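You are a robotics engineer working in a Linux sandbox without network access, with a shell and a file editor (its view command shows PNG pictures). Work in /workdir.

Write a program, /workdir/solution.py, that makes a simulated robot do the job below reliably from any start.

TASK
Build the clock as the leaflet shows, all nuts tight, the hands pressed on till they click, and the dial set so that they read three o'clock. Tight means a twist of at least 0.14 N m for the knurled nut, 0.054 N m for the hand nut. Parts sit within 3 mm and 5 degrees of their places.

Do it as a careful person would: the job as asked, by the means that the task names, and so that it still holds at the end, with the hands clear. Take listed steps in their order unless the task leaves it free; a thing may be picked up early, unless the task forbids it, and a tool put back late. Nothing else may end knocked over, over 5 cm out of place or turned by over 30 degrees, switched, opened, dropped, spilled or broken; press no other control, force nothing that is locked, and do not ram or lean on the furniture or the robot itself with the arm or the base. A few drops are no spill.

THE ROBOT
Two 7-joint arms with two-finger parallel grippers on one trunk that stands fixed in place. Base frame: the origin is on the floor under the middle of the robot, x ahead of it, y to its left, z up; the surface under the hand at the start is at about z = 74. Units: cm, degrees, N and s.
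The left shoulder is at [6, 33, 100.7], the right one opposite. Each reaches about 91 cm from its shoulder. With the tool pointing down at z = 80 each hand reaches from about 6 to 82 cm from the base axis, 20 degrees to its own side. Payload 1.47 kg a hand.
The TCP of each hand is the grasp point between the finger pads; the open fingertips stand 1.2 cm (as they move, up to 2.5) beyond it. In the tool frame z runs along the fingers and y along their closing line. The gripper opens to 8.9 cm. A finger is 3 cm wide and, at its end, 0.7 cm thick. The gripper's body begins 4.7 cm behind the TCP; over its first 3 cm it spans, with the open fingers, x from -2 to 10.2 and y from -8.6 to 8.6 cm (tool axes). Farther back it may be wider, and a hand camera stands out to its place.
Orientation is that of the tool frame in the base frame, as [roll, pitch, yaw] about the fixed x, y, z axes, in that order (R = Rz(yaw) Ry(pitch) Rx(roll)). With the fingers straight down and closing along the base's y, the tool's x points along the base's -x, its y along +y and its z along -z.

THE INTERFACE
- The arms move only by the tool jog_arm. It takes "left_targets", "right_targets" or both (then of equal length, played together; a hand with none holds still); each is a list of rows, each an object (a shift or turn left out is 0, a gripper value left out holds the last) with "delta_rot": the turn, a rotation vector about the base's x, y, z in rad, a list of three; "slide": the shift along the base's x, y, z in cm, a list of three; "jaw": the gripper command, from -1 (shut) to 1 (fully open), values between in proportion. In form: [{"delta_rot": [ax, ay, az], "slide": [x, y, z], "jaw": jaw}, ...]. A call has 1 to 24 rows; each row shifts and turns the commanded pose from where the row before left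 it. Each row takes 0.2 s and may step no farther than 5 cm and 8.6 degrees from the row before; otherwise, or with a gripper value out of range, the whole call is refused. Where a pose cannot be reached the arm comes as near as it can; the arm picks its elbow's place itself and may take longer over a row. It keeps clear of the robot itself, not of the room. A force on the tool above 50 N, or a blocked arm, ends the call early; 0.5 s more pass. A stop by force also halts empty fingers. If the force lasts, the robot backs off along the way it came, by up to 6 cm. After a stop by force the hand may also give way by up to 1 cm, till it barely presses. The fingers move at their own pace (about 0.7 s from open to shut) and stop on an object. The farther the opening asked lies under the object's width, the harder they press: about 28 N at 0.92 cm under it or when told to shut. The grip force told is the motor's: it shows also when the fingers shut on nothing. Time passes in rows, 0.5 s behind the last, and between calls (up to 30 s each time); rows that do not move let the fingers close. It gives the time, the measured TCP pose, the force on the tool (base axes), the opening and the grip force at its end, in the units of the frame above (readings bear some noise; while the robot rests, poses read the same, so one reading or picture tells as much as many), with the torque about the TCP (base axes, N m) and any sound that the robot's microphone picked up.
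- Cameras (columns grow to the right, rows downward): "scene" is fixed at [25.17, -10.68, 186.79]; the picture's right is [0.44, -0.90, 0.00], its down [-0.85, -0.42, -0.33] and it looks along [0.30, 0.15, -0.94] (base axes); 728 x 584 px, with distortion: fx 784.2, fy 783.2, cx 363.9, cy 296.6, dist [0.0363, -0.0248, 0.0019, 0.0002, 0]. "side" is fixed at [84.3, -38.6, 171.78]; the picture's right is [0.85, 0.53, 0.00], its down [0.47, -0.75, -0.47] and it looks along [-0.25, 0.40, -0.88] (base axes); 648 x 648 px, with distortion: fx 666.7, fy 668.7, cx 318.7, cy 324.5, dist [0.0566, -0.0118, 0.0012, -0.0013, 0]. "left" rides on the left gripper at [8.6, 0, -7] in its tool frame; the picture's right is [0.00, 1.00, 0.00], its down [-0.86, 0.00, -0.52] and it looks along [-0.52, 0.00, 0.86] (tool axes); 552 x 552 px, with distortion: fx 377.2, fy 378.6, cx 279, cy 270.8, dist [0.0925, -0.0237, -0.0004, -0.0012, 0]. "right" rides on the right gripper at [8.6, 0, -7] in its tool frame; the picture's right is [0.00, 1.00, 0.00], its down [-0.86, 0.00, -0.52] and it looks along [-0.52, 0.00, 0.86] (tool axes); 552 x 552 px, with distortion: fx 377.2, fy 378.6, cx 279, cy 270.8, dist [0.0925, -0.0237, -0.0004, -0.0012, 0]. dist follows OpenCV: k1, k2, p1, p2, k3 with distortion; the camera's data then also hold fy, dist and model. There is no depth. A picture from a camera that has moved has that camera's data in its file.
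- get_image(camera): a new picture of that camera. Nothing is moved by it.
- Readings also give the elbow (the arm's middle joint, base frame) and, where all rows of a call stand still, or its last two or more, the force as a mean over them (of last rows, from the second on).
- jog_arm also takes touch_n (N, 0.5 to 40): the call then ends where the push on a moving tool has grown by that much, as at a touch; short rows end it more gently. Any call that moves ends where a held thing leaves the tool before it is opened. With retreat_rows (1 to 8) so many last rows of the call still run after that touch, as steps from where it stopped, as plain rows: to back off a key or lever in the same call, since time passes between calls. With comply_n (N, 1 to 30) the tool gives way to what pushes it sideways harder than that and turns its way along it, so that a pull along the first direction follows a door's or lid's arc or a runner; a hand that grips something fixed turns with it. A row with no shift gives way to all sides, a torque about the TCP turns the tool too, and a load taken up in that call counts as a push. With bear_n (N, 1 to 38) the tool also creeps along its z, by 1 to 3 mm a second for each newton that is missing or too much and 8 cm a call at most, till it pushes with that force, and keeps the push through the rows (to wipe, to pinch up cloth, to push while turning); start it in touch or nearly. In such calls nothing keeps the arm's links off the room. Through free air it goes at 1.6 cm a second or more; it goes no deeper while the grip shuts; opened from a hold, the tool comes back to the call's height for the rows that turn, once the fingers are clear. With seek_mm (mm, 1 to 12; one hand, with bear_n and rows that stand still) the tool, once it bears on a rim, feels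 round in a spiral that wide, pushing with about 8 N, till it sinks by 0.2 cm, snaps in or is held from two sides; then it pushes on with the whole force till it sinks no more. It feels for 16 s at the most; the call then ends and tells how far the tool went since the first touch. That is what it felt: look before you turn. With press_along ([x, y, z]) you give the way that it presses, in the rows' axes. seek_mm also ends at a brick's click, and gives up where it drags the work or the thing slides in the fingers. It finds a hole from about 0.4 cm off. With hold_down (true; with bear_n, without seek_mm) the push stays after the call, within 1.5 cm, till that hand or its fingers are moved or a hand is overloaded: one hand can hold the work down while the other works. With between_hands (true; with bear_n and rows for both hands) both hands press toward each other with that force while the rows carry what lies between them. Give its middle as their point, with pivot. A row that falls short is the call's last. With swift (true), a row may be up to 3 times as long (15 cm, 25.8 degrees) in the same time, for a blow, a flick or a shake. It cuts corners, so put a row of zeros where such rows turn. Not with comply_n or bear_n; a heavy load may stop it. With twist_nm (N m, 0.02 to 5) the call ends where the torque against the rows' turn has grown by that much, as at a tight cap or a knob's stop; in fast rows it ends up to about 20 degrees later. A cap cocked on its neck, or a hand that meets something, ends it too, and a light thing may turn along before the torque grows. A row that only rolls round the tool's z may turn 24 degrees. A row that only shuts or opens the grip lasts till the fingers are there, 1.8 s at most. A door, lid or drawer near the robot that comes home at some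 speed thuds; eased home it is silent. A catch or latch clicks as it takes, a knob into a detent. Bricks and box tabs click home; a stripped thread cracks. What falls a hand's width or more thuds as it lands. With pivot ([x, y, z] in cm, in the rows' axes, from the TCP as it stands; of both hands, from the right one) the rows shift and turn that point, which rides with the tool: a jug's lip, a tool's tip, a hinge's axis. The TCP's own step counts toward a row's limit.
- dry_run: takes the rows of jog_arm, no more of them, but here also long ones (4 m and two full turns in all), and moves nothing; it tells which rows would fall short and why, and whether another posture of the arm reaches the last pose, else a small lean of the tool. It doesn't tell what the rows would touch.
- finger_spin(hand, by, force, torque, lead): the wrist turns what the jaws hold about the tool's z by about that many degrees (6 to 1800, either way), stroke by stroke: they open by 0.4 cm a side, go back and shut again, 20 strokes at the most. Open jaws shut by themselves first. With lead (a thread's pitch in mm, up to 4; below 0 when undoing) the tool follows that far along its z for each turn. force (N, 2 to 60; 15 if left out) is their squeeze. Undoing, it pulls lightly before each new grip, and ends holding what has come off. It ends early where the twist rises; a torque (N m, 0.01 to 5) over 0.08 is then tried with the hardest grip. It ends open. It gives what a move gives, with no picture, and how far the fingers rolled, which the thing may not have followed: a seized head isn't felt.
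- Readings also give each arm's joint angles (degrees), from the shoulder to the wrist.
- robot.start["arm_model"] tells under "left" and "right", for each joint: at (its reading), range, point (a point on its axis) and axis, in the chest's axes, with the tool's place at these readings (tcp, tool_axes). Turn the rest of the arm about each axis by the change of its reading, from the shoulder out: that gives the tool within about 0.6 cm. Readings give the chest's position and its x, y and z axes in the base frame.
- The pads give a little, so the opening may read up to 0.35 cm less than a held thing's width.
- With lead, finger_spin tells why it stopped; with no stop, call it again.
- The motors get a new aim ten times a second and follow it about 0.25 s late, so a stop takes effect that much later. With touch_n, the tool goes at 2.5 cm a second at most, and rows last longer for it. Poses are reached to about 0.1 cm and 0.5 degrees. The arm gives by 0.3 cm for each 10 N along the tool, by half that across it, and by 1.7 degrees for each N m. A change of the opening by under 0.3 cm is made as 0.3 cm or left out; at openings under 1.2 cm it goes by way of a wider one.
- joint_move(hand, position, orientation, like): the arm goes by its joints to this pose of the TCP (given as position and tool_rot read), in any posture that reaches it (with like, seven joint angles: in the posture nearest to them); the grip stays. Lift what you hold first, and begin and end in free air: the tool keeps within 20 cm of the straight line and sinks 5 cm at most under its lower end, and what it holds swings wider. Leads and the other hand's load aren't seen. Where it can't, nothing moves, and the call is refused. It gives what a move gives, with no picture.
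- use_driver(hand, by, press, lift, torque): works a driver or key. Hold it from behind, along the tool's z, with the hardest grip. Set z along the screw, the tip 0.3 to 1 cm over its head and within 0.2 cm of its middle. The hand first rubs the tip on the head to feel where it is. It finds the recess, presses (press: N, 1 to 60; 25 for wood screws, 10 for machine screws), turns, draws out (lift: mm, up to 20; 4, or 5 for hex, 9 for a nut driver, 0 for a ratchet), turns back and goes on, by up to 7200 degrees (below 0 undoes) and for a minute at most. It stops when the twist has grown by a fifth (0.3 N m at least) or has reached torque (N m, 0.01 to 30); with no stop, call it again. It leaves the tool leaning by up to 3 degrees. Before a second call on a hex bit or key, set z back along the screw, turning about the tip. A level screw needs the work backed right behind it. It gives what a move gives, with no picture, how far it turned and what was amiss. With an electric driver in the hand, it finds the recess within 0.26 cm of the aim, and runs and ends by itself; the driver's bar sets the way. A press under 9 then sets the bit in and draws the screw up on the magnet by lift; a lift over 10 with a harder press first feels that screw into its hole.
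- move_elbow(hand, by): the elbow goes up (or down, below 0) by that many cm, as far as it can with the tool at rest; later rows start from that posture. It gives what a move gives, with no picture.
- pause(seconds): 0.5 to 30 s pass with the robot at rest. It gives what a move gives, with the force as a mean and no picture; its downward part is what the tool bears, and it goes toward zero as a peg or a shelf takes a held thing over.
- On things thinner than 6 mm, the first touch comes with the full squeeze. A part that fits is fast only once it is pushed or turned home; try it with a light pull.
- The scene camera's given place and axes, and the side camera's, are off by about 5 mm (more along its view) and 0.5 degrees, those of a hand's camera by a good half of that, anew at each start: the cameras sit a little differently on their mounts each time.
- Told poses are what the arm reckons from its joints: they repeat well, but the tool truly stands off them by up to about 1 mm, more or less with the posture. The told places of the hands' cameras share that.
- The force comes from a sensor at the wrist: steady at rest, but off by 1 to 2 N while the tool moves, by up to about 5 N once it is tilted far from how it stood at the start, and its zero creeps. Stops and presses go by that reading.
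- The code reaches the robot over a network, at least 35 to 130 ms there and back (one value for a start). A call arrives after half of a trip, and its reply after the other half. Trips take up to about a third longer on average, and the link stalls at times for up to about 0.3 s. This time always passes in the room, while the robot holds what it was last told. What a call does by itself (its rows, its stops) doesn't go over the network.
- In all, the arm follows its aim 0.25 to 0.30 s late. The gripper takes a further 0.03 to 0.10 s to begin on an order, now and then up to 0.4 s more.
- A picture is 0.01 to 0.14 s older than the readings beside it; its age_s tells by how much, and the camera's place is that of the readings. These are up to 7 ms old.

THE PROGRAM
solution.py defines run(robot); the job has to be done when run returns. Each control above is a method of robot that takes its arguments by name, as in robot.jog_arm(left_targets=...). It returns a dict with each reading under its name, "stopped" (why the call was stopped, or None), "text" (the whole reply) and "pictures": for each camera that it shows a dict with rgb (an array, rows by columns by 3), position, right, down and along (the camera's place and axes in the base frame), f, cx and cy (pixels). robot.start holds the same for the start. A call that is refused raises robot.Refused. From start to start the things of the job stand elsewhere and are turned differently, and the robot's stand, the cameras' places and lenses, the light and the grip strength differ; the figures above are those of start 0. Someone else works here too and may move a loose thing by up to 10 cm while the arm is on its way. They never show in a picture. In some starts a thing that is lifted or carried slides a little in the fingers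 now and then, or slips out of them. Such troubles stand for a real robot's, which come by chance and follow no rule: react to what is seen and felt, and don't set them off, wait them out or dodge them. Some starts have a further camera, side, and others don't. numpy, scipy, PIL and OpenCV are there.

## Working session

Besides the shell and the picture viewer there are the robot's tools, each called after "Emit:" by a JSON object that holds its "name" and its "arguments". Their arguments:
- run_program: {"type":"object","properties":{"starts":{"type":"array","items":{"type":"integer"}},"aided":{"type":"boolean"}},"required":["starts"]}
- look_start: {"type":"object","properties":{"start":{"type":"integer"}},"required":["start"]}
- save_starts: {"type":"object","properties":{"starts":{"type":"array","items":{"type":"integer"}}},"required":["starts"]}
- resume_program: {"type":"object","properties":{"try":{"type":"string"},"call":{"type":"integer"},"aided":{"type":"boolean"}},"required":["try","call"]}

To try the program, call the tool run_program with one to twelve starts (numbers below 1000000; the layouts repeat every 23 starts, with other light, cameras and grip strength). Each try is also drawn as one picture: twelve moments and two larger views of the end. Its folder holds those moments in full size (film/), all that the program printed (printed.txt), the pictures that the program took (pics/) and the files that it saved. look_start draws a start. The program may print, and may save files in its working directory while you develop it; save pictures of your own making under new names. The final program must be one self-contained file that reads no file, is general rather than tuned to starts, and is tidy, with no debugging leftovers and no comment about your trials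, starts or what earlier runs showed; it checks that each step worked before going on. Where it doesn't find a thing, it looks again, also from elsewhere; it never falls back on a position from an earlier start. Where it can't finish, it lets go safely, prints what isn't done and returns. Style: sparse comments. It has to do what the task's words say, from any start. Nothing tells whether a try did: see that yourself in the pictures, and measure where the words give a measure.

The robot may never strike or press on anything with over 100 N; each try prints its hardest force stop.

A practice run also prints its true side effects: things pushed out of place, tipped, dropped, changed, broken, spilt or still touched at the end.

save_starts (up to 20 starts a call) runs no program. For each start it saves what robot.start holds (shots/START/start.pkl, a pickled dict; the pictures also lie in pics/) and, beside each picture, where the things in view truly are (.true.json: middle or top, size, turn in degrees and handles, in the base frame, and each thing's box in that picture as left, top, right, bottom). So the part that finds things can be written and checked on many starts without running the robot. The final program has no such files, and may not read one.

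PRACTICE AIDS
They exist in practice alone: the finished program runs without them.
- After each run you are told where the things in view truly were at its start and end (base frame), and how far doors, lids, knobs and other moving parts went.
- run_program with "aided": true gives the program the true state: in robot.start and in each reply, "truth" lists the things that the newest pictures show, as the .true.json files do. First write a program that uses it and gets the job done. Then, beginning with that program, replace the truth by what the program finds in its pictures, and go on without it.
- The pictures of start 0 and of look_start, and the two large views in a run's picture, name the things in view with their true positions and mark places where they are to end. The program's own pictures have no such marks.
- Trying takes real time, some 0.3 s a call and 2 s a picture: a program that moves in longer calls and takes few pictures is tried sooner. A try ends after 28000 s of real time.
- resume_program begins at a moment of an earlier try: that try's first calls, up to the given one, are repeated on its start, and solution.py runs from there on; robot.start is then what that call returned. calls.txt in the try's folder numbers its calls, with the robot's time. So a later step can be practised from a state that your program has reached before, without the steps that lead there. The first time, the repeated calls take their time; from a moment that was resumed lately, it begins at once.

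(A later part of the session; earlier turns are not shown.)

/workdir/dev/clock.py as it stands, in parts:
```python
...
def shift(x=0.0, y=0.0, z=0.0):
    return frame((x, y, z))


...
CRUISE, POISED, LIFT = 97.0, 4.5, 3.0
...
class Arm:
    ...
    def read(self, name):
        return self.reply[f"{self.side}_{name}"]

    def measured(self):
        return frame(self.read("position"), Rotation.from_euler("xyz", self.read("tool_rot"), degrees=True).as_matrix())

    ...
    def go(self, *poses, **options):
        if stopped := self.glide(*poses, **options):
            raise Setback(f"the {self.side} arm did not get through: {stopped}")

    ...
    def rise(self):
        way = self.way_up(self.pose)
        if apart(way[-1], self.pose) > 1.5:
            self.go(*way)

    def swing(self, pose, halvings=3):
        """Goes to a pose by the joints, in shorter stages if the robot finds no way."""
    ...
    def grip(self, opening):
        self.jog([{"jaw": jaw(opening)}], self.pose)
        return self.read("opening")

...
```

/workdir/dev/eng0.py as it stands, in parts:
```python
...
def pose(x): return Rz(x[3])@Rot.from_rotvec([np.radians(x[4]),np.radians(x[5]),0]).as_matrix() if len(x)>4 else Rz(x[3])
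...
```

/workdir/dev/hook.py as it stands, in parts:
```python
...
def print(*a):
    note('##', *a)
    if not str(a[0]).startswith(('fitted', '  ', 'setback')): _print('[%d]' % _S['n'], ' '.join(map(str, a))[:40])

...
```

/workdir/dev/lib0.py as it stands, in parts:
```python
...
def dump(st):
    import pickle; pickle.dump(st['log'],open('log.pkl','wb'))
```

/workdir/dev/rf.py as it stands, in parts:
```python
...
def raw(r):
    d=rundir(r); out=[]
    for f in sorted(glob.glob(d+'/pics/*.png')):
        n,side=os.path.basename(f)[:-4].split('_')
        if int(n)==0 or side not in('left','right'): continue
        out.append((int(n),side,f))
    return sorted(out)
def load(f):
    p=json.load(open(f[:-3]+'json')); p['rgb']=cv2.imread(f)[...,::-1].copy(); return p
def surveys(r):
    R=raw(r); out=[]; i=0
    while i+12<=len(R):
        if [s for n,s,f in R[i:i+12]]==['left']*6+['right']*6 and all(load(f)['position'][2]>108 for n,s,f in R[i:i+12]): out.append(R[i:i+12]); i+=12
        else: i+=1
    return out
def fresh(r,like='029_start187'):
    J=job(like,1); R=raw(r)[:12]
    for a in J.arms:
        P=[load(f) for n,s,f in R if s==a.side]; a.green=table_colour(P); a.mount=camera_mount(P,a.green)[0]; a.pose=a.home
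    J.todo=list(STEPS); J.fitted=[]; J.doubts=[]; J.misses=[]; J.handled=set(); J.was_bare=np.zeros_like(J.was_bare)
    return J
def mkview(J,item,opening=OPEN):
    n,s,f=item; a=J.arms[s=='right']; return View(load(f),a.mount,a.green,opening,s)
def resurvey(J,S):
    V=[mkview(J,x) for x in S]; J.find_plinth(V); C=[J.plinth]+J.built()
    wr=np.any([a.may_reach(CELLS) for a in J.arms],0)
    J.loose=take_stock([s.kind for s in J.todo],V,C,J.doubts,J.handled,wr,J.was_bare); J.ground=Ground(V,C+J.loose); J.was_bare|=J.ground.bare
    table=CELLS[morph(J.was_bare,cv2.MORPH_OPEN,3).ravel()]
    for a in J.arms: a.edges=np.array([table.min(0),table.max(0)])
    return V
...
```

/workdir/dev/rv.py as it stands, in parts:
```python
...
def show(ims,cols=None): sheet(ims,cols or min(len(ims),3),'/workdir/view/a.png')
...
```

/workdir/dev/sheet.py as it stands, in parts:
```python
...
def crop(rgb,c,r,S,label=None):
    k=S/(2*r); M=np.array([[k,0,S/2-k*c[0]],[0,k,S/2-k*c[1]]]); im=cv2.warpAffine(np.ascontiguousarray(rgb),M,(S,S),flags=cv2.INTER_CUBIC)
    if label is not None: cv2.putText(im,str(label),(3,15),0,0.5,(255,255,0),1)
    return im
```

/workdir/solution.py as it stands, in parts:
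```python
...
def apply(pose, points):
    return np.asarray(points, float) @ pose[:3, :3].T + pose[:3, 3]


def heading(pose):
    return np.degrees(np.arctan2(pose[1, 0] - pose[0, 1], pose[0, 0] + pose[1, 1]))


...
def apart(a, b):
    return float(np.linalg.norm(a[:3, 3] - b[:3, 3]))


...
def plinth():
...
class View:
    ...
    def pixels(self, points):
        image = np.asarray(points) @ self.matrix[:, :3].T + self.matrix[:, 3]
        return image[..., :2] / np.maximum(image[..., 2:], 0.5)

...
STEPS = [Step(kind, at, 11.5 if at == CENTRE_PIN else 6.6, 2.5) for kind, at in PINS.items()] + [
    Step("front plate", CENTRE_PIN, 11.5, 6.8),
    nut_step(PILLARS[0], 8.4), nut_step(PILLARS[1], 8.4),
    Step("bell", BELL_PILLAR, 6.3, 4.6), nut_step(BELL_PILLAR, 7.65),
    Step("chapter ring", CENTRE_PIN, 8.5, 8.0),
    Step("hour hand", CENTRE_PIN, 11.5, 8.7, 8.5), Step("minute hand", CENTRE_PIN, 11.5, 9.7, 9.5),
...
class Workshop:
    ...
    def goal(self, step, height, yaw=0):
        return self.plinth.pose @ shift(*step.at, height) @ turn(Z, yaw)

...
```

View /workdir/runs/032_start213/film.png

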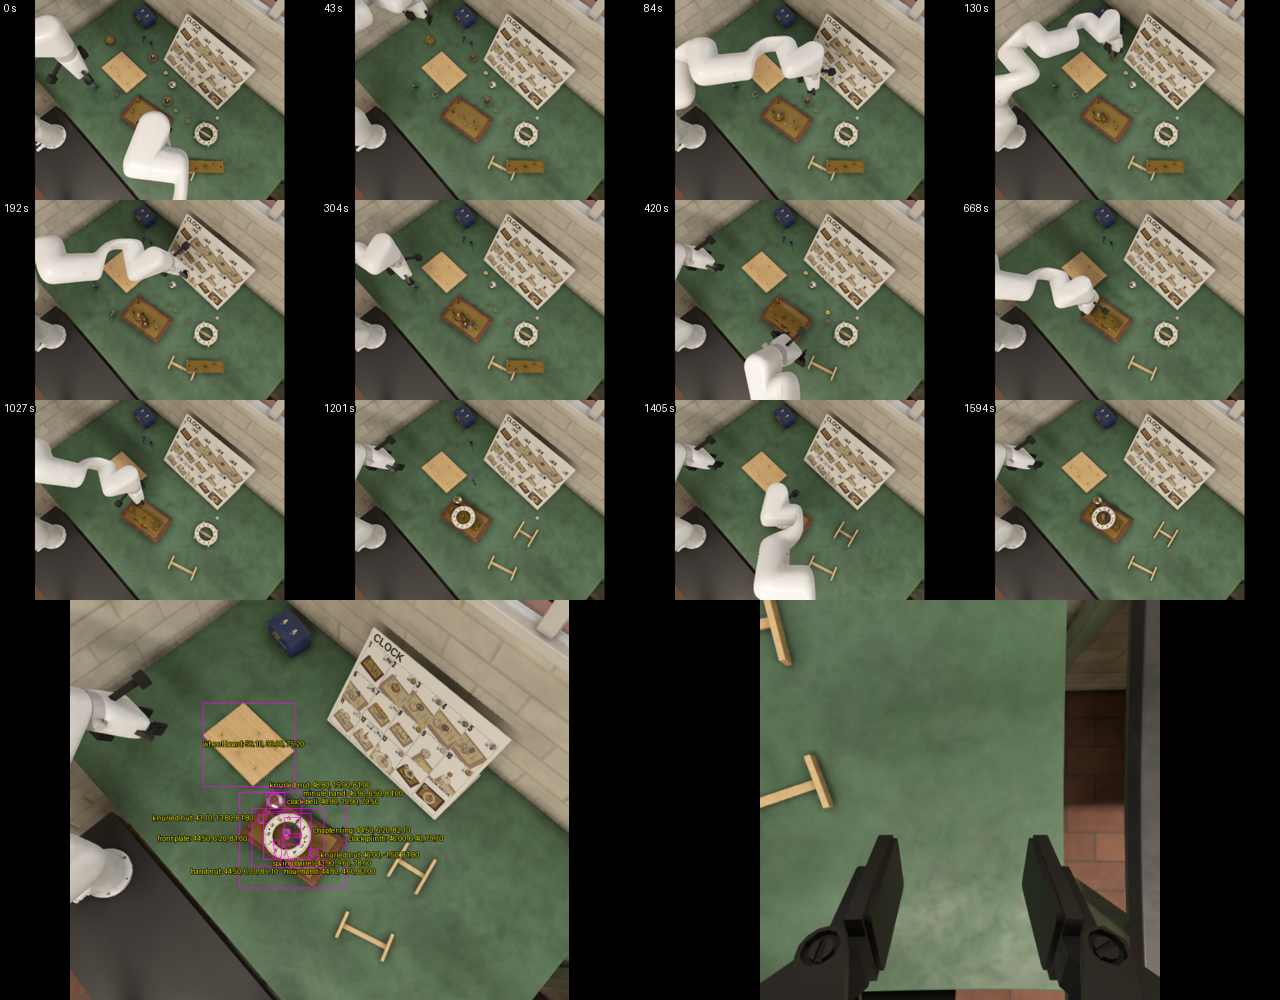

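```bash
cd /workdir; cmp solution.py dev/old/final_032.py && echo same
```

```text
same
```

Emit:
{"name": "run_program", "arguments": {"starts": [218,219,220,221,222,223]}}

```text
start 218: the program ran to its end; ended at 1648 s after 675 calls; force stops 0; side effects: none; picture: runs/033_start218/film.png
truly, at the start (base frame, cm): clock plinth middle [63.8, -4.0, 79.7], turned 178.0 degrees; spring barrel middle [40.1, 4.6, 76.1], turned 163.0 degrees; centre wheel middle [76.9, 45.4, 76.1], turned -71.0 degrees; copper wheel middle [62.8, 11.6, 75.7], turned -157.0 degrees; escape wheel middle [61.5, 19.7, 77.1], turned -176.0 degrees; clock anchor middle [77.6, 10.4, 76.1], turned -103.0 degrees; front plate middle [61.3, -37.2, 75.7], turned 46.0 degrees; chapter ring middle [73.5, -23.8, 75.5], turned -86.0 degrees; clock bell middle [89.9, 31.8, 74.9], turned -61.0 degrees; knurled nut middle [52.1, 7.9, 74.6], turned -48.0 degrees; knurled nut middle [45.8, -7.3, 74.6], turned -104.0 degrees; hour hand middle [78.5, 30.7, 74.5], turned -165.0 degrees; minute hand middle [40.9, 14.7, 74.5], turned 146.0 degrees; hand nut middle [56.7, -15.1, 74.5], turned 172.0 degrees; knurled nut middle [62.1, -42.7, 74.6], turned -156.0 degrees; plate rest middle [60.2, -26.5, 74.7], turned -72.0 degrees
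truly, at the end (base frame, cm): clock plinth middle [60.9, -5.6, 79.7], turned -176.0 degrees; spring barrel middle [64.3, -3.9, 78.6], turned 125.0 degrees; centre wheel middle [60.8, -4.1, 78.6], turned -109.0 degrees; copper wheel middle [58.4, -2.3, 78.6], turned 76.0 degrees; clock anchor middle [56.2, -5.9, 78.6], turned -177.0 degrees; front plate middle [60.8, -4.1, 81.6], turned 3.0 degrees; chapter ring middle [60.8, -4.1, 82.1], turned -177.0 degrees; clock bell middle [69.9, -9.6, 79.5], turned -33.0 degrees; knurled nut middle [53.0, -4.6, 81.8], turned -104.0 degrees; knurled nut middle [69.9, -9.5, 81.0], turned -165.0 degrees; hour hand middle [59.2, -4.2, 83.0], turned -177.0 degrees; minute hand middle [60.9, -6.5, 84.0], turned -177.0 degrees; hand nut middle [60.8, -4.1, 85.1], turned 177.0 degrees; knurled nut middle [68.6, -3.6, 81.8], turned -3.0 degrees; plate rest middle [60.2, -26.5, 74.7], turned -72.0 degrees; wheel board middle [64.1, 25.0, 75.2], turned -81.0 degrees
truly, parts that move: casket lid turns from 0 (shut) to 100 (open) degrees: -0 at the start, -0 to -0 on the way, -0 at the end
setback: the barrel is not where it was seen
fitted the barrel
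fitted the centre wheel
setback: the copper wheel slipped out of the fingers
fitted the copper wheel
fitted the escape wheel
fitted the anchor
fitted the front plate
fitted the knurled nut
fitted the knurled nut
setback: the bell slipped out of the fingers
fitted the bell
fitted the knurled nut
setback: the chapter ring slipped out of the fingers
fitted the chapter ring
fitted the hour hand
fitted the minute hand
fitted the hand nut
the clock is built

start 219: the program ran to its end; ended at 1325 s after 483 calls; force stops 0; side effects: none; picture: runs/033_start219/film.png
truly, at the start (base frame, cm): clock plinth middle [56.1, 1.0, 79.7], turned -94.0 degrees; spring barrel middle [80.2, 36.4, 76.1], turned -81.0 degrees; centre wheel middle [57.8, 50.1, 76.1], turned -179.0 degrees; copper wheel middle [70.1, 8.3, 76.1], turned 31.0 degrees; escape wheel middle [38.4, 41.4, 76.1], turned 136.0 degrees; clock anchor middle [56.4, 27.2, 77.1], turned -52.0 degrees; front plate middle [63.5, -43.5, 74.8], turned -15.0 degrees; chapter ring middle [64.4, -22.7, 75.5], turned -124.0 degrees; clock bell middle [58.3, 35.0, 75.9], turned -7.0 degrees; knurled nut middle [44.5, 16.2, 74.6], turned 128.0 degrees; knurled nut middle [71.7, -6.0, 74.6], turned -142.0 degrees; hour hand middle [34.8, 23.7, 74.5], turned -57.0 degrees; minute hand middle [75.1, 30.3, 74.5], turned 68.0 degrees; hand nut middle [44.1, -14.9, 74.5], turned -14.0 degrees; knurled nut middle [70.7, -34.8, 74.6], turned 14.0 degrees; plate rest middle [50.1, -23.5, 74.7], turned -90.0 degrees
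truly, at the end (base frame, cm): clock plinth middle [55.9, 0.9, 79.7], turned -95.0 degrees; spring barrel middle [54.7, 4.5, 78.6], turned -158.0 degrees; centre wheel middle [54.3, 1.0, 78.6], turned -133.0 degrees; copper wheel middle [52.2, -1.0, 78.6], turned 95.0 degrees; escape wheel middle [53.1, -3.6, 78.6], turned 71.0 degrees; clock anchor middle [55.5, -3.8, 78.6], turned -95.0 degrees; front plate middle [54.4, 1.0, 81.6], turned -95.0 degrees; chapter ring middle [54.4, 1.0, 82.1], turned -95.0 degrees; clock bell middle [61.2, 9.2, 79.5], turned -12.0 degrees; knurled nut middle [55.1, 8.8, 81.8], turned 38.0 degrees; knurled nut middle [61.1, 9.2, 81.0], turned 123.0 degrees; hour hand middle [54.2, -0.5, 83.0], turned -95.0 degrees; minute hand middle [56.8, 0.9, 84.0], turned -93.0 degrees; hand nut middle [54.4, 1.0, 85.1], turned -40.0 degrees; knurled nut middle [53.7, -6.8, 81.8], turned 84.0 degrees; wheel board middle [57.5, 31.6, 75.2], turned -92.0 degrees
truly, parts that move: casket lid turns from 0 (shut) to 100 (open) degrees: -0 at the start, -0 to -0 on the way, -0 at the end
fitted the barrel
fitted the centre wheel
fitted the copper wheel
fitted the escape wheel
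fitted the anchor
fitted the front plate
setback: the knurled nut is not where it was seen
fitted the knurled nut
fitted the knurled nut
fitted the bell
fitted the knurled nut
fitted the chapter ring
fitted the hour hand
fitted the minute hand
fitted the hand nut
the clock is built

start 220: the program ran to its end; ended at 1416 s after 520 calls; force stops 0; side effects: none; picture: runs/033_start220/film.png
truly, at the start (base frame, cm): clock plinth middle [62.2, -9.2, 79.7], turned -14.0 degrees; spring barrel middle [34.8, 27.8, 76.8], turned -91.0 degrees; centre wheel middle [63.1, 46.4, 76.1], turned 170.0 degrees; copper wheel middle [70.9, 10.0, 75.6], turned 139.0 degrees; escape wheel middle [53.1, 7.0, 76.1], turned -154.0 degrees; clock anchor middle [39.4, 9.2, 74.9], turned -18.0 degrees; front plate middle [58.0, -44.8, 75.4], turned -160.0 degrees; chapter ring middle [66.9, -29.3, 75.5], turned -91.0 degrees; clock bell middle [66.4, 21.1, 74.9], turned 93.0 degrees; knurled nut middle [71.6, 6.7, 74.6], turned 53.0 degrees; knurled nut middle [35.3, -24.7, 74.6], turned 23.0 degrees; hour hand middle [55.6, 41.9, 74.5], turned 99.0 degrees; minute hand middle [61.3, 27.0, 74.5], turned 6.0 degrees; hand nut middle [57.1, -32.3, 74.5], turned 163.0 degrees; knurled nut middle [60.9, -47.3, 74.7], turned -167.0 degrees; wheel board middle [45.6, 25.0, 75.2], turned -69.0 degrees
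truly, at the end (base frame, cm): clock plinth middle [62.1, -9.1, 79.7], turned -14.0 degrees; spring barrel middle [58.4, -9.8, 78.6], turned 89.0 degrees; centre wheel middle [61.7, -10.6, 78.6], turned 143.0 degrees; copper wheel middle [63.4, -13.0, 78.6], turned -53.0 degrees; escape wheel middle [66.1, -12.5, 78.6], turned -178.0 degrees; clock anchor middle [66.7, -10.1, 78.6], turned -14.0 degrees; front plate middle [61.7, -10.6, 81.6], turned -14.0 degrees; chapter ring middle [61.7, -10.5, 82.1], turned -14.0 degrees; clock bell middle [54.6, -2.6, 79.5], turned -57.0 degrees; knurled nut middle [54.2, -8.7, 81.8], turned 107.0 degrees; knurled nut middle [69.3, -12.4, 81.8], turned 125.0 degrees; hour hand middle [63.2, -11.0, 83.0], turned -14.0 degrees; minute hand middle [62.3, -8.2, 84.0], turned -14.0 degrees; hand nut middle [61.7, -10.6, 85.1], turned -169.0 degrees; knurled nut middle [54.6, -2.7, 81.0], turned 118.0 degrees; wheel board middle [45.6, 25.0, 75.2], turned -69.0 degrees
truly, parts that move: casket lid turns from 0 (shut) to 100 (open) degrees: -0 at the start, -0 to -0 on the way, -0 at the end
fitted the barrel
fitted the centre wheel
fitted the copper wheel
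fitted the escape wheel
fitted the anchor
fitted the front plate
fitted the knurled nut
fitted the knurled nut
setback: the bell slipped out of the fingers
fitted the bell
fitted the knurled nut
setback: the chapter ring slipped out of the fingers
fitted the chapter ring
fitted the hour hand
fitted the minute hand
fitted the hand nut
the clock is built

start 221: the program ran to its end; ended at 1268 s after 791 calls; force stops 0; side effects: clock anchor is still touched; picture: runs/033_start221/film.png
truly, at the start (base frame, cm): clock plinth middle [55.8, -0.9, 79.7], turned -107.0 degrees; spring barrel middle [83.5, 30.2, 76.1], turned 16.0 degrees; centre wheel middle [69.3, 18.0, 76.1], turned -161.0 degrees; copper wheel middle [29.3, 11.5, 76.1], turned -178.0 degrees; escape wheel middle [40.2, 8.3, 76.1], turned 110.0 degrees; clock anchor middle [76.6, 31.5, 75.1], turned -164.0 degrees; front plate middle [38.1, -35.3, 75.7], turned 170.0 degrees; chapter ring middle [62.7, -29.9, 75.5], turned -103.0 degrees; clock bell middle [69.7, 41.5, 74.9], turned 129.0 degrees; knurled nut middle [71.0, 29.3, 74.6], turned -123.0 degrees; knurled nut middle [68.5, -19.4, 74.6], turned -164.0 degrees; hour hand middle [70.6, 11.9, 74.5], turned -82.0 degrees; minute hand middle [75.2, 34.0, 74.5], turned 101.0 degrees; hand nut middle [71.1, -4.9, 74.5], turned 105.0 degrees; knurled nut middle [43.1, -42.5, 74.6], turned -45.0 degrees; plate rest middle [47.1, -28.7, 74.7], turned -113.0 degrees
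truly, at the end (base frame, cm): clock plinth middle [55.7, -1.0, 79.7], turned -107.0 degrees; spring barrel middle [55.3, 2.8, 78.6], turned -58.0 degrees; centre wheel middle [54.3, -0.5, 78.6], turned -71.0 degrees; copper wheel middle [51.8, -2.1, 78.6], turned -174.0 degrees; escape wheel middle [52.1, -4.7, 78.6], turned 172.0 degrees; clock anchor middle [18.1, 26.6, 74.1], turned -90.0 degrees; front plate middle [38.1, -35.3, 75.7], turned 170.0 degrees; chapter ring middle [62.7, -29.9, 75.5], turned -103.0 degrees; clock bell middle [69.7, 41.5, 74.9], turned 129.0 degrees; knurled nut middle [71.0, 29.3, 74.6], turned -123.0 degrees; knurled nut middle [68.5, -19.4, 74.6], turned -164.0 degrees; hour hand middle [70.6, 11.9, 74.5], turned -82.0 degrees; minute hand middle [75.2, 34.0, 74.5], turned 101.0 degrees; hand nut middle [71.1, -4.9, 74.5], turned 105.0 degrees; knurled nut middle [43.1, -42.5, 74.6], turned -45.0 degrees; plate rest middle [47.1, -28.7, 74.7], turned -113.0 degrees
truly, parts that move: casket lid turns from 0 (shut) to 100 (open) degrees: -0 at the start, -0 to -0 on the way, -0 at the end
setback: the barrel is not where it was seen
fitted the barrel
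fitted the centre wheel
fitted the copper wheel
fitted the escape wheel
setback: the anchor is not where it was seen
setback: no anchor is to be seen
setback: no anchor is to be seen
setback: no anchor is to be seen
setback: no anchor is to be seen
setback: no anchor is to be seen
setback: no anchor is to be seen
setback: no anchor is to be seen
setback: no anchor is to be seen
setback: no anchor is to be seen
setback: no anchor is to be seen
setback: no anchor is to be seen
not done: anchor, front plate, knurled nut, knurled nut, bell, knurled nut, chapter ring, hour hand, minute hand, hand nut

start 222: the program ran to its end; ended at 1355 s after 489 calls; force stops 0; side effects: none; picture: runs/033_start222/film.png
truly, at the start (base frame, cm): clock plinth middle [52.5, -16.3, 79.7], turned 1.0 degrees; spring barrel middle [78.4, 21.0, 76.1], turned -148.0 degrees; centre wheel middle [44.2, 12.6, 77.1], turned -92.0 degrees; copper wheel middle [75.8, -3.1, 76.1], turned -141.0 degrees; escape wheel middle [74.3, -17.5, 76.1], turned -33.0 degrees; clock anchor middle [57.0, -3.3, 76.1], turned -175.0 degrees; front plate middle [60.4, -52.0, 75.5], turned 176.0 degrees; chapter ring middle [67.9, -39.9, 75.5], turned -110.0 degrees; clock bell middle [54.9, 27.1, 75.9], turned 63.0 degrees; knurled nut middle [68.7, -13.8, 74.6], turned 79.0 degrees; knurled nut middle [62.6, -55.1, 74.7], turned -12.0 degrees; hour hand middle [49.2, -3.9, 74.5], turned -17.0 degrees; minute hand middle [69.5, -7.8, 74.5], turned 177.0 degrees; hand nut middle [78.1, 6.5, 74.5], turned -31.0 degrees; knurled nut middle [58.4, -28.4, 74.6], turned 54.0 degrees; plate rest middle [55.1, -38.5, 74.7], turned -90.0 degrees
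truly, at the end (base frame, cm): clock plinth middle [52.4, -16.5, 79.7], turned 0.0 degrees; spring barrel middle [48.9, -18.1, 78.6], turned -128.0 degrees; centre wheel middle [52.4, -18.0, 78.6], turned -90.0 degrees; copper wheel middle [54.6, -20.0, 78.6], turned -1.0 degrees; escape wheel middle [57.1, -18.9, 78.6], turned -3.0 degrees; clock anchor middle [57.1, -16.4, 78.6], turned 0.0 degrees; front plate middle [52.4, -18.1, 81.6], turned -179.0 degrees; chapter ring middle [52.5, -18.1, 82.1], turned 0.0 degrees; clock bell middle [43.6, -12.2, 79.5], turned 33.0 degrees; knurled nut middle [60.2, -18.0, 81.8], turned 135.0 degrees; knurled nut middle [43.6, -12.1, 81.0], turned -74.0 degrees; hour hand middle [54.0, -18.0, 83.0], turned 1.0 degrees; minute hand middle [52.4, -15.6, 84.0], turned 1.0 degrees; hand nut middle [52.4, -18.0, 85.1], turned 72.0 degrees; knurled nut middle [44.6, -18.1, 81.8], turned 133.0 degrees; plate rest middle [55.1, -38.5, 74.7], turned -90.0 degrees
truly, parts that move: casket lid turns from 0 (shut) to 100 (open) degrees: -0 at the start, -0 to -0 on the way, -0 at the end
fitted the barrel
fitted the centre wheel
fitted the copper wheel
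fitted the escape wheel
fitted the anchor
fitted the front plate
fitted the knurled nut
fitted the knurled nut
fitted the bell
setback: the knurled nut is not where it was seen
fitted the knurled nut
fitted the chapter ring
fitted the hour hand
fitted the minute hand
fitted the hand nut
the clock is built

start 223: the program ran to its end; ended at 1282 s after 443 calls; force stops 0; side effects: none; picture: runs/033_start223/film.png
truly, at the start (base frame, cm): clock plinth middle [58.5, 1.3, 79.7], turned -81.0 degrees; spring barrel middle [67.2, 51.3, 76.1], turned -177.0 degrees; centre wheel middle [71.9, 26.6, 76.1], turned -87.0 degrees; copper wheel middle [45.1, -4.1, 76.1], turned 0.0 degrees; escape wheel middle [50.4, 22.6, 77.1], turned -8.0 degrees; clock anchor middle [44.0, 27.8, 76.1], turned 76.0 degrees; front plate middle [39.3, -19.9, 76.0], turned 23.0 degrees; chapter ring middle [65.2, -20.9, 75.5], turned -89.0 degrees; clock bell middle [34.4, 29.9, 74.9], turned -168.0 degrees; knurled nut middle [71.5, 1.6, 74.6], turned 48.0 degrees; knurled nut middle [47.9, -37.6, 74.6], turned -122.0 degrees; hour hand middle [75.1, 36.0, 74.5], turned -104.0 degrees; minute hand middle [46.1, 50.2, 74.5], turned 21.0 degrees; hand nut middle [54.4, -21.5, 74.5], turned -17.0 degrees; knurled nut middle [42.6, -41.9, 74.6], turned 137.0 degrees; plate rest middle [45.9, -24.4, 74.7], turned -76.0 degrees
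truly, at the end (base frame, cm): clock plinth middle [58.2, 1.2, 79.7], turned -79.0 degrees; spring barrel middle [56.1, 4.4, 78.6], turned 115.0 degrees; centre wheel middle [56.8, 0.9, 78.6], turned -25.0 degrees; copper wheel middle [55.2, -1.6, 78.6], turned 41.0 degrees; escape wheel middle [56.7, -3.9, 78.6], turned -41.0 degrees; clock anchor middle [59.2, -3.4, 78.6], turned -80.0 degrees; front plate middle [56.8, 0.9, 81.6], turned 101.0 degrees; chapter ring middle [56.8, 0.9, 82.1], turned -79.0 degrees; clock bell middle [61.0, 10.6, 79.5], turned 53.0 degrees; knurled nut middle [61.0, 10.7, 81.0], turned -36.0 degrees; knurled nut middle [58.2, -6.8, 81.8], turned -38.0 degrees; hour hand middle [57.0, -0.6, 83.0], turned -81.0 degrees; minute hand middle [59.1, 1.3, 84.0], turned -80.0 degrees; hand nut middle [56.7, 0.9, 85.1], turned -13.0 degrees; knurled nut middle [55.3, 8.6, 81.8], turned 61.0 degrees; wheel board middle [57.9, 31.0, 75.2], turned -94.0 degrees
truly, parts that move: casket lid turns from 0 (shut) to 100 (open) degrees: -0 at the start, -0 to -0 on the way, -0 at the end
fitted the barrel
fitted the centre wheel
fitted the copper wheel
fitted the escape wheel
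fitted the anchor
fitted the front plate
fitted the knurled nut
fitted the knurled nut
fitted the bell
fitted the knurled nut
fitted the chapter ring
fitted the hour hand
fitted the minute hand
fitted the hand nut
the clock is built
```

View /workdir/runs/033_start221/film.png

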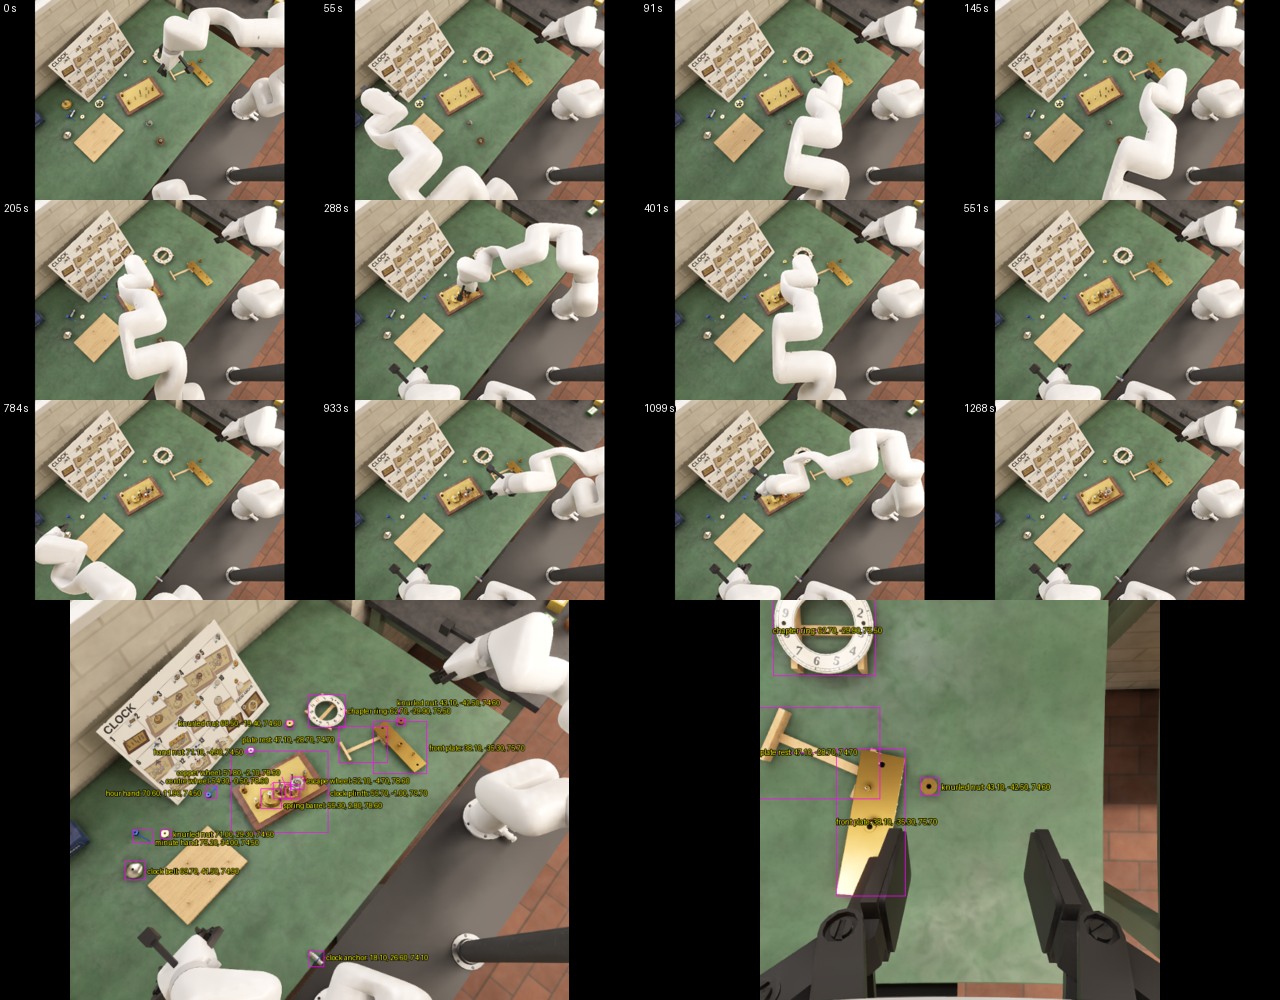

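```bash
cd /workdir; ls runs/033_start221/film; cd dev; cat > w31.py <<'E'
from rf import *
r='033_start221'; R=raw(r); S=surveys(r); ins={y[0] for s in S for y in s}
print([s[0][0] for s in S])
for n,s,f in R:
    if n not in ins and 130<n<330: p=load(f); print(n,s,np.round(p['position'],1),np.round(p['along'],2))
E
OMP_NUM_THREADS=1 python w31.py
```

```text
00_0s.png
01_55s.png
02_91s.png
03_145s.png
04_205s.png
05_288s.png
06_401s.png
07_551s.png
08_784s.png
09_933s.png
10_1099s.png
11_1268s.png
[5, 71, 235, 313, 363, 411, 461, 510, 559, 607, 656, 704, 753, 801]
131 left [75.4 12.  97.2] [-0.37  0.37 -0.85]
133 left [75.4 11.9 90.6] [-0.37  0.36 -0.86]
137 left [75.4 11.9 86.3] [-0.36  0.37 -0.86]
142 left [60.   5.9 98.9] [-0.34 -0.38 -0.86]
153 left [60.1  6.  97.2] [-0.35 -0.38 -0.86]
158 right [33.6 19.  97.2] [-0.26 -0.45 -0.86]
160 right [33.7 19.  90.8] [-0.26 -0.45 -0.86]
165 right [33.7 19.1 86.3] [-0.26 -0.45 -0.86]
169 right [55.7  5.8 99. ] [-0.23 -0.46 -0.86]
173 right [55.8  5.8 93.6] [-0.23 -0.46 -0.86]
180 right [55.8  5.9 96.9] [-0.24 -0.46 -0.85]
185 right [46.4 14.4 97.5] [-0.37 -0.36 -0.86]
187 right [46.5 14.4 91.1] [-0.37 -0.37 -0.86]
191 right [46.3 14.5 86.7] [-0.36 -0.37 -0.86]
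196 right [49.5  3.6 99.2] [ 0.16 -0.49 -0.86]
199 right [49.4  3.6 94.1] [ 0.16 -0.49 -0.86]
207 right [49.5  3.6 96.9] [ 0.16 -0.49 -0.86]
214 left [85.2 32.9 94.8] [-0.48 -0.21 -0.85]
216 left [74.4 38.6 94.2] [ 0.17 -0.55 -0.82]
218 left [75.2 38.2 87.8] [ 0.12 -0.56 -0.82]
223 left [74.7 37.8 83.4] [ 0.18 -0.55 -0.82]
265 right [47.5 -2.  96.4] [-0.61  0.03 -0.79]
267 right [37.   3.6 99.1] [ 0.02 -0.3  -0.95]
274 left [32.9 -3.6 97.9] [ 0.3   0.14 -0.95]
276 left [ 40.4 -12.5  94.2] [-0.16  0.67 -0.72]
282 left [27.3 -3.4 94.2] [ 0.52  0.24 -0.82]
284 left [ 35.8 -11.6  91.8] [ 0.01  0.74 -0.68]
286 left [35.9 -9.8 85.4] [ 0.    0.74 -0.68]
290 left [35.8 -8.5 81.3] [ 0.01  0.73 -0.68]
304 right [47.4  6.8 97.7] [-0.5   0.13 -0.86]
307 right [41.2 17.2 97.6] [-0.13 -0.5  -0.85]
```

```bash
cd /workdir/dev; cat > w32.py <<'E'
from rf import *
r='033_start221'; R=raw(r); D={x[0]:x for x in R}; ims=[]
for n in (216,223,265,267,276,284,286,290,304,307,319,321):
    if n not in D: continue
    im=cv2.resize(load(D[n][2])['rgb'],(368,368),interpolation=cv2.INTER_AREA); cv2.putText(im,'%d %s'%(n,D[n][1]),(5,20),0,.6,(255,255,0),2); ims.append(im)
show(ims,4)
E
OMP_NUM_THREADS=1 python w32.py; sed -n 215,312p ../runs/033_start221/calls.txt | awk '{printf "%s %s %s | ", $1,$2,substr($4,1,5)}'
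```

```text
215 356.5 get_i | 216 358.5 joint | 217 358.6 get_i | 218 360.5 joint | 219 360.5 get_i | 220 362.4 joint | 221 362.4 get_i | 222 363.9 joint | 223 364.0 get_i | 224 365.6 joint | 225 365.6 get_i | 226 367.8 joint | 227 380.5 joint | 228 383.1 jog_a | 229 387.1 jog_a | 230 387.1 get_i | 231 391.1 jog_a | 232 391.2 get_i | 233 393.4 jog_a | 234 395.5 joint | 235 398.5 joint | 236 401.1 jog_a | 237 405.1 jog_a | 238 405.3 get_i | 239 409.3 jog_a | 240 409.4 get_i | 241 415.6 jog_a | 242 416.7 joint | 243 418.7 jog_a | 244 422.7 jog_a | 245 422.8 get_i | 246 426.8 jog_a | 247 426.9 get_i | 248 433.1 jog_a | 249 433.1 get_i | 250 434.2 jog_a | 251 436.6 jog_a | 252 437.6 jog_a | 253 437.8 get_i | 254 439.9 jog_a | 255 444.0 jog_a | 256 445.0 jog_a | 257 446.6 jog_a | 258 449.4 jog_a | 259 450.4 jog_a | 260 452.2 jog_a | 261 455.3 jog_a | 262 458.0 joint | 263 460.4 joint | 264 462.0 jog_a | 265 466.0 jog_a | 266 466.1 get_i | 267 470.1 jog_a | 268 470.1 get_i | 269 471.1 jog_a | 270 472.9 jog_a | 271 474.3 jog_a | 272 476.7 joint | 273 478.3 jog_a | 274 478.3 get_i | 275 480.3 joint | 276 480.3 get_i | 277 482.8 joint | 278 482.8 get_i | 279 485.6 joint | 280 485.7 get_i | 281 487.8 joint | 282 487.8 get_i | 283 490.0 joint | 284 490.1 get_i | 285 492.1 joint | 286 493.0 jog_a | 287 493.0 get_i | 288 495.0 joint | 289 495.1 get_i | 290 497.0 joint | 291 497.0 get_i | 292 499.0 joint | 293 499.0 get_i | 294 501.2 joint | 295 501.2 get_i | 296 502.9 joint | 297 502.9 get_i | 298 505.7 joint | 299 522.3 joint | 300 522.4 get_i | 301 524.6 joint | 302 524.6 get_i | 303 526.7 joint | 304 526.7 get_i | 305 531.2 joint | 306 534.0 jog_a | 307 534.0 get_i | 308 535.1 jog_a | 309 536.7 jog_a | 310 539.2 jog_a | 311 540.2 jog_a | 312 541.2 jog_a | 
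```

View /workdir/view/a.png

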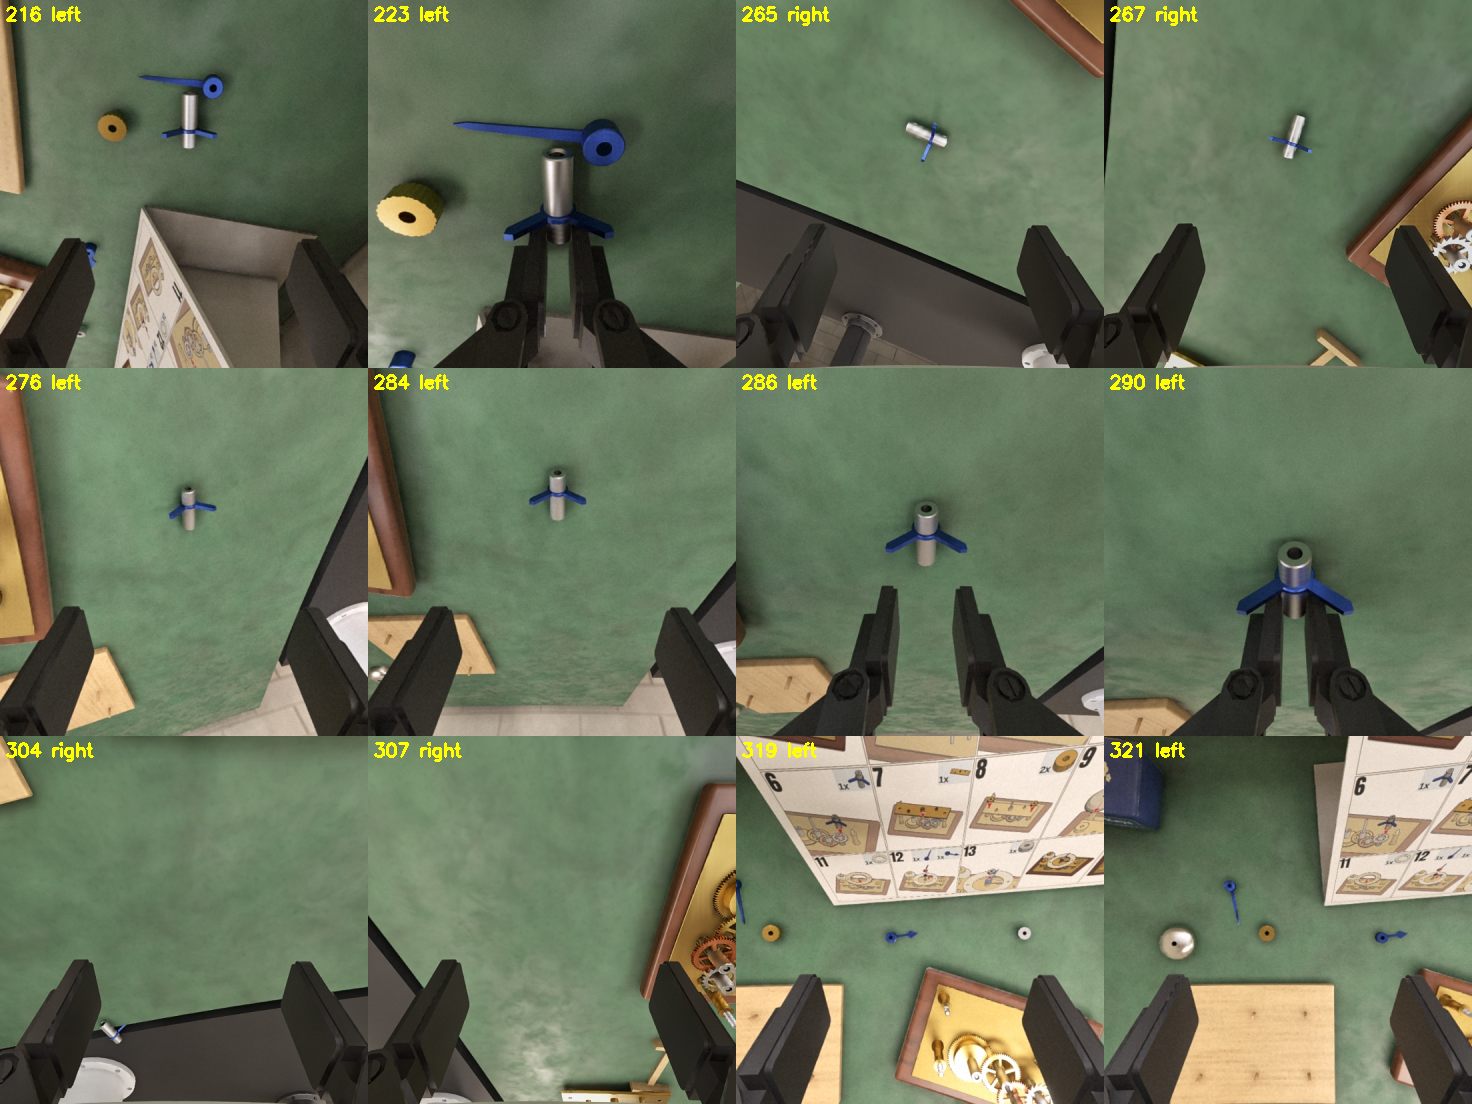

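```bash
cd /workdir/dev; cat > w33.py <<'E'
from rf import *
r='033_start221'; J=fresh(r)
pickle.dump([dict(a.__dict__, held=None) for a in J.arms], open('/workdir/dev/arms221.pkl','wb'))
E
OMP_NUM_THREADS=1 python w33.py; cat > xp.py <<'E'

import pickle
np.set_printoptions(precision=2, suppress=True, linewidth=200)
def run(robot):
    arms=[object.__new__(Arm) for _ in range(2)]
    for a,d in zip(arms,pickle.load(open('/workdir/dev/arms221.pkl','rb'))): a.__dict__.update(d); a.robot=robot; a.reply=robot.start; a.pose=a.measured()
    arm=arms[0]
    def tell(label):
        r=robot.get_image(camera='left'); r2=robot.get_image(camera='scene')
        T=[t for t in (r.get('truth') or [])+(r2.get('truth') or []) if t.get('name')=='clock anchor'][:1]
        print(label,arm.pose[:3,3],'z',arm.pose[:3,2],'w',arm.read('opening'),np.array(arm.read('force')),[(t['centre'],t['tilt'],t['yaw']) for t in T])
    tell('held')
    arm.grip(2.7); tell('open')
    p=shift(z=0.15)@arm.pose
    arm.go(p, p @ shift(z=-LIFT), step=1.2); tell('back')
    arm.rise(); tell('risen')
    arm.swing(arm.home); tell('home')
E
cat clock.py xp.py > ../solution.py
```

```text
(no output)
```

Emit:
{"name": "resume_program", "arguments": {"try": "033_start221", "call": 258, "aided": true}}

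```text
start 221: the program ran to its end; ended at 459 s after 14 calls; force stops 0; side effects: clock anchor is still touched; picture: runs/034_start221/film.png
truly, at the start (base frame, cm): clock plinth middle [55.8, -0.9, 79.7], turned -107.0 degrees; spring barrel middle [83.5, 30.2, 76.1], turned 16.0 degrees; centre wheel middle [69.3, 18.0, 76.1], turned -161.0 degrees; copper wheel middle [29.3, 11.5, 76.1], turned -178.0 degrees; escape wheel middle [40.2, 8.3, 76.1], turned 110.0 degrees; clock anchor middle [76.6, 31.5, 75.1], turned -164.0 degrees; front plate middle [38.1, -35.3, 75.7], turned 170.0 degrees; chapter ring middle [62.7, -29.9, 75.5], turned -103.0 degrees; clock bell middle [69.7, 41.5, 74.9], turned 129.0 degrees; knurled nut middle [71.0, 29.3, 74.6], turned -123.0 degrees; knurled nut middle [68.5, -19.4, 74.6], turned -164.0 degrees; hour hand middle [70.6, 11.9, 74.5], turned -82.0 degrees; minute hand middle [75.2, 34.0, 74.5], turned 101.0 degrees; hand nut middle [71.1, -4.9, 74.5], turned 105.0 degrees; knurled nut middle [43.1, -42.5, 74.6], turned -45.0 degrees; plate rest middle [47.1, -28.7, 74.7], turned -113.0 degrees
truly, at the end (base frame, cm): clock plinth middle [55.8, -0.9, 79.7], turned -107.0 degrees; spring barrel middle [55.3, 2.9, 78.6], turned -58.0 degrees; centre wheel middle [54.3, -0.5, 78.6], turned -71.0 degrees; copper wheel middle [51.8, -2.0, 78.6], turned -174.0 degrees; escape wheel middle [52.2, -4.7, 78.6], turned 172.0 degrees; clock anchor middle [13.6, 26.9, 74.9], turned -97.0 degrees; front plate middle [38.1, -35.3, 75.7], turned 170.0 degrees; chapter ring middle [62.7, -29.9, 75.5], turned -103.0 degrees; clock bell middle [69.7, 41.5, 74.9], turned 129.0 degrees; knurled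 nut middle [71.0, 29.3, 74.6], turned -123.0 degrees; knurled nut middle [68.5, -19.4, 74.6], turned -164.0 degrees; hour hand middle [70.6, 11.9, 74.5], turned -82.0 degrees; minute hand middle [75.2, 34.0, 74.5], turned 101.0 degrees; hand nut middle [71.1, -4.9, 74.5], turned 105.0 degrees; knurled nut middle [43.1, -42.5, 74.6], turned -45.0 degrees; plate rest middle [47.1, -28.7, 74.7], turned -113.0 degrees
truly, parts that move: casket lid turns from 0 (shut) to 100 (open) degrees: -0 at the start, -0 to -0 on the way, -0 at the end
held [39.02 11.02 77.03] z [ 0.   -0.94 -0.34] w 1.15 [ 2.1 -1.3 -1.4] [([39.0, 9.1, 78.5], 1, 180.0)]
open [39.02 11.02 77.03] z [ 0.   -0.94 -0.34] w 2.69 [ 2.1 -1.3 -1.5] [([39.0, 8.9, 77.3], 63, 176.0)]
back [39.01 13.84 78.2 ] z [ 0.   -0.94 -0.34] w 2.69 [ 2.3 -1.4 -1.8] [([39.0, 11.7, 78.4], 63, 176.0)]
risen [39.01 13.84 97.  ] z [ 0.   -0.94 -0.34] w 2.69 [ 2.2 -1.3 -1.7] [([38.9, 11.7, 97.2], 62, 175.0)]
home [38.21 43.   99.55] z [ 0.52 -0.   -0.86] w 2.69 [-0.1 -1.3  0.1] [([13.6, 26.9, 74.9], 68, -97.0)]
```

```bash
cd /workdir/dev; cp old/final_032.py ../solution.py; cat > w34.py <<'E'
from rf import *
r='033_start218'; R=raw(r); S=surveys(r); J=fresh(r); resurvey(J,S[-1]); st=STEPS[3]; print([s[0][0] for s in S],J.plinth.pose[:3,3],heading(J.plinth.pose))
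g=J.goal(st,2.5); ims=[]; cand=[]
for it in R:
    if it[0]<S[2][0][0]: continue
    v=mkview(J,it); u=v.pixels(apply(g,(0,0,2.8)))
    if (u>40).all() and (u<512).all() and apart(v.pose,g)<32: cand.append((it,u))
print([c[0][0] for c in cand])
for it,u in cand[::max(1,len(cand)//12)][:11]+cand[-1:]:
    v=mkview(J,it); ims.append(crop(v.rgb,u,80,300,str(it[0])))
show(ims,4)
E
OMP_NUM_THREADS=1 python w34.py
```

```text
[5, 50, 91, 197, 449, 550] [60.7  -5.67 73.96] -176.4719477989611
[134, 137, 146, 163, 173, 227, 229, 255, 259, 266, 281, 284, 292, 310, 313, 321, 330, 346, 356, 360, 370, 374, 380, 391, 427, 501, 503, 532, 588, 591, 598, 638, 646, 657, 675, 683, 694, 698, 709, 717, 727]
```

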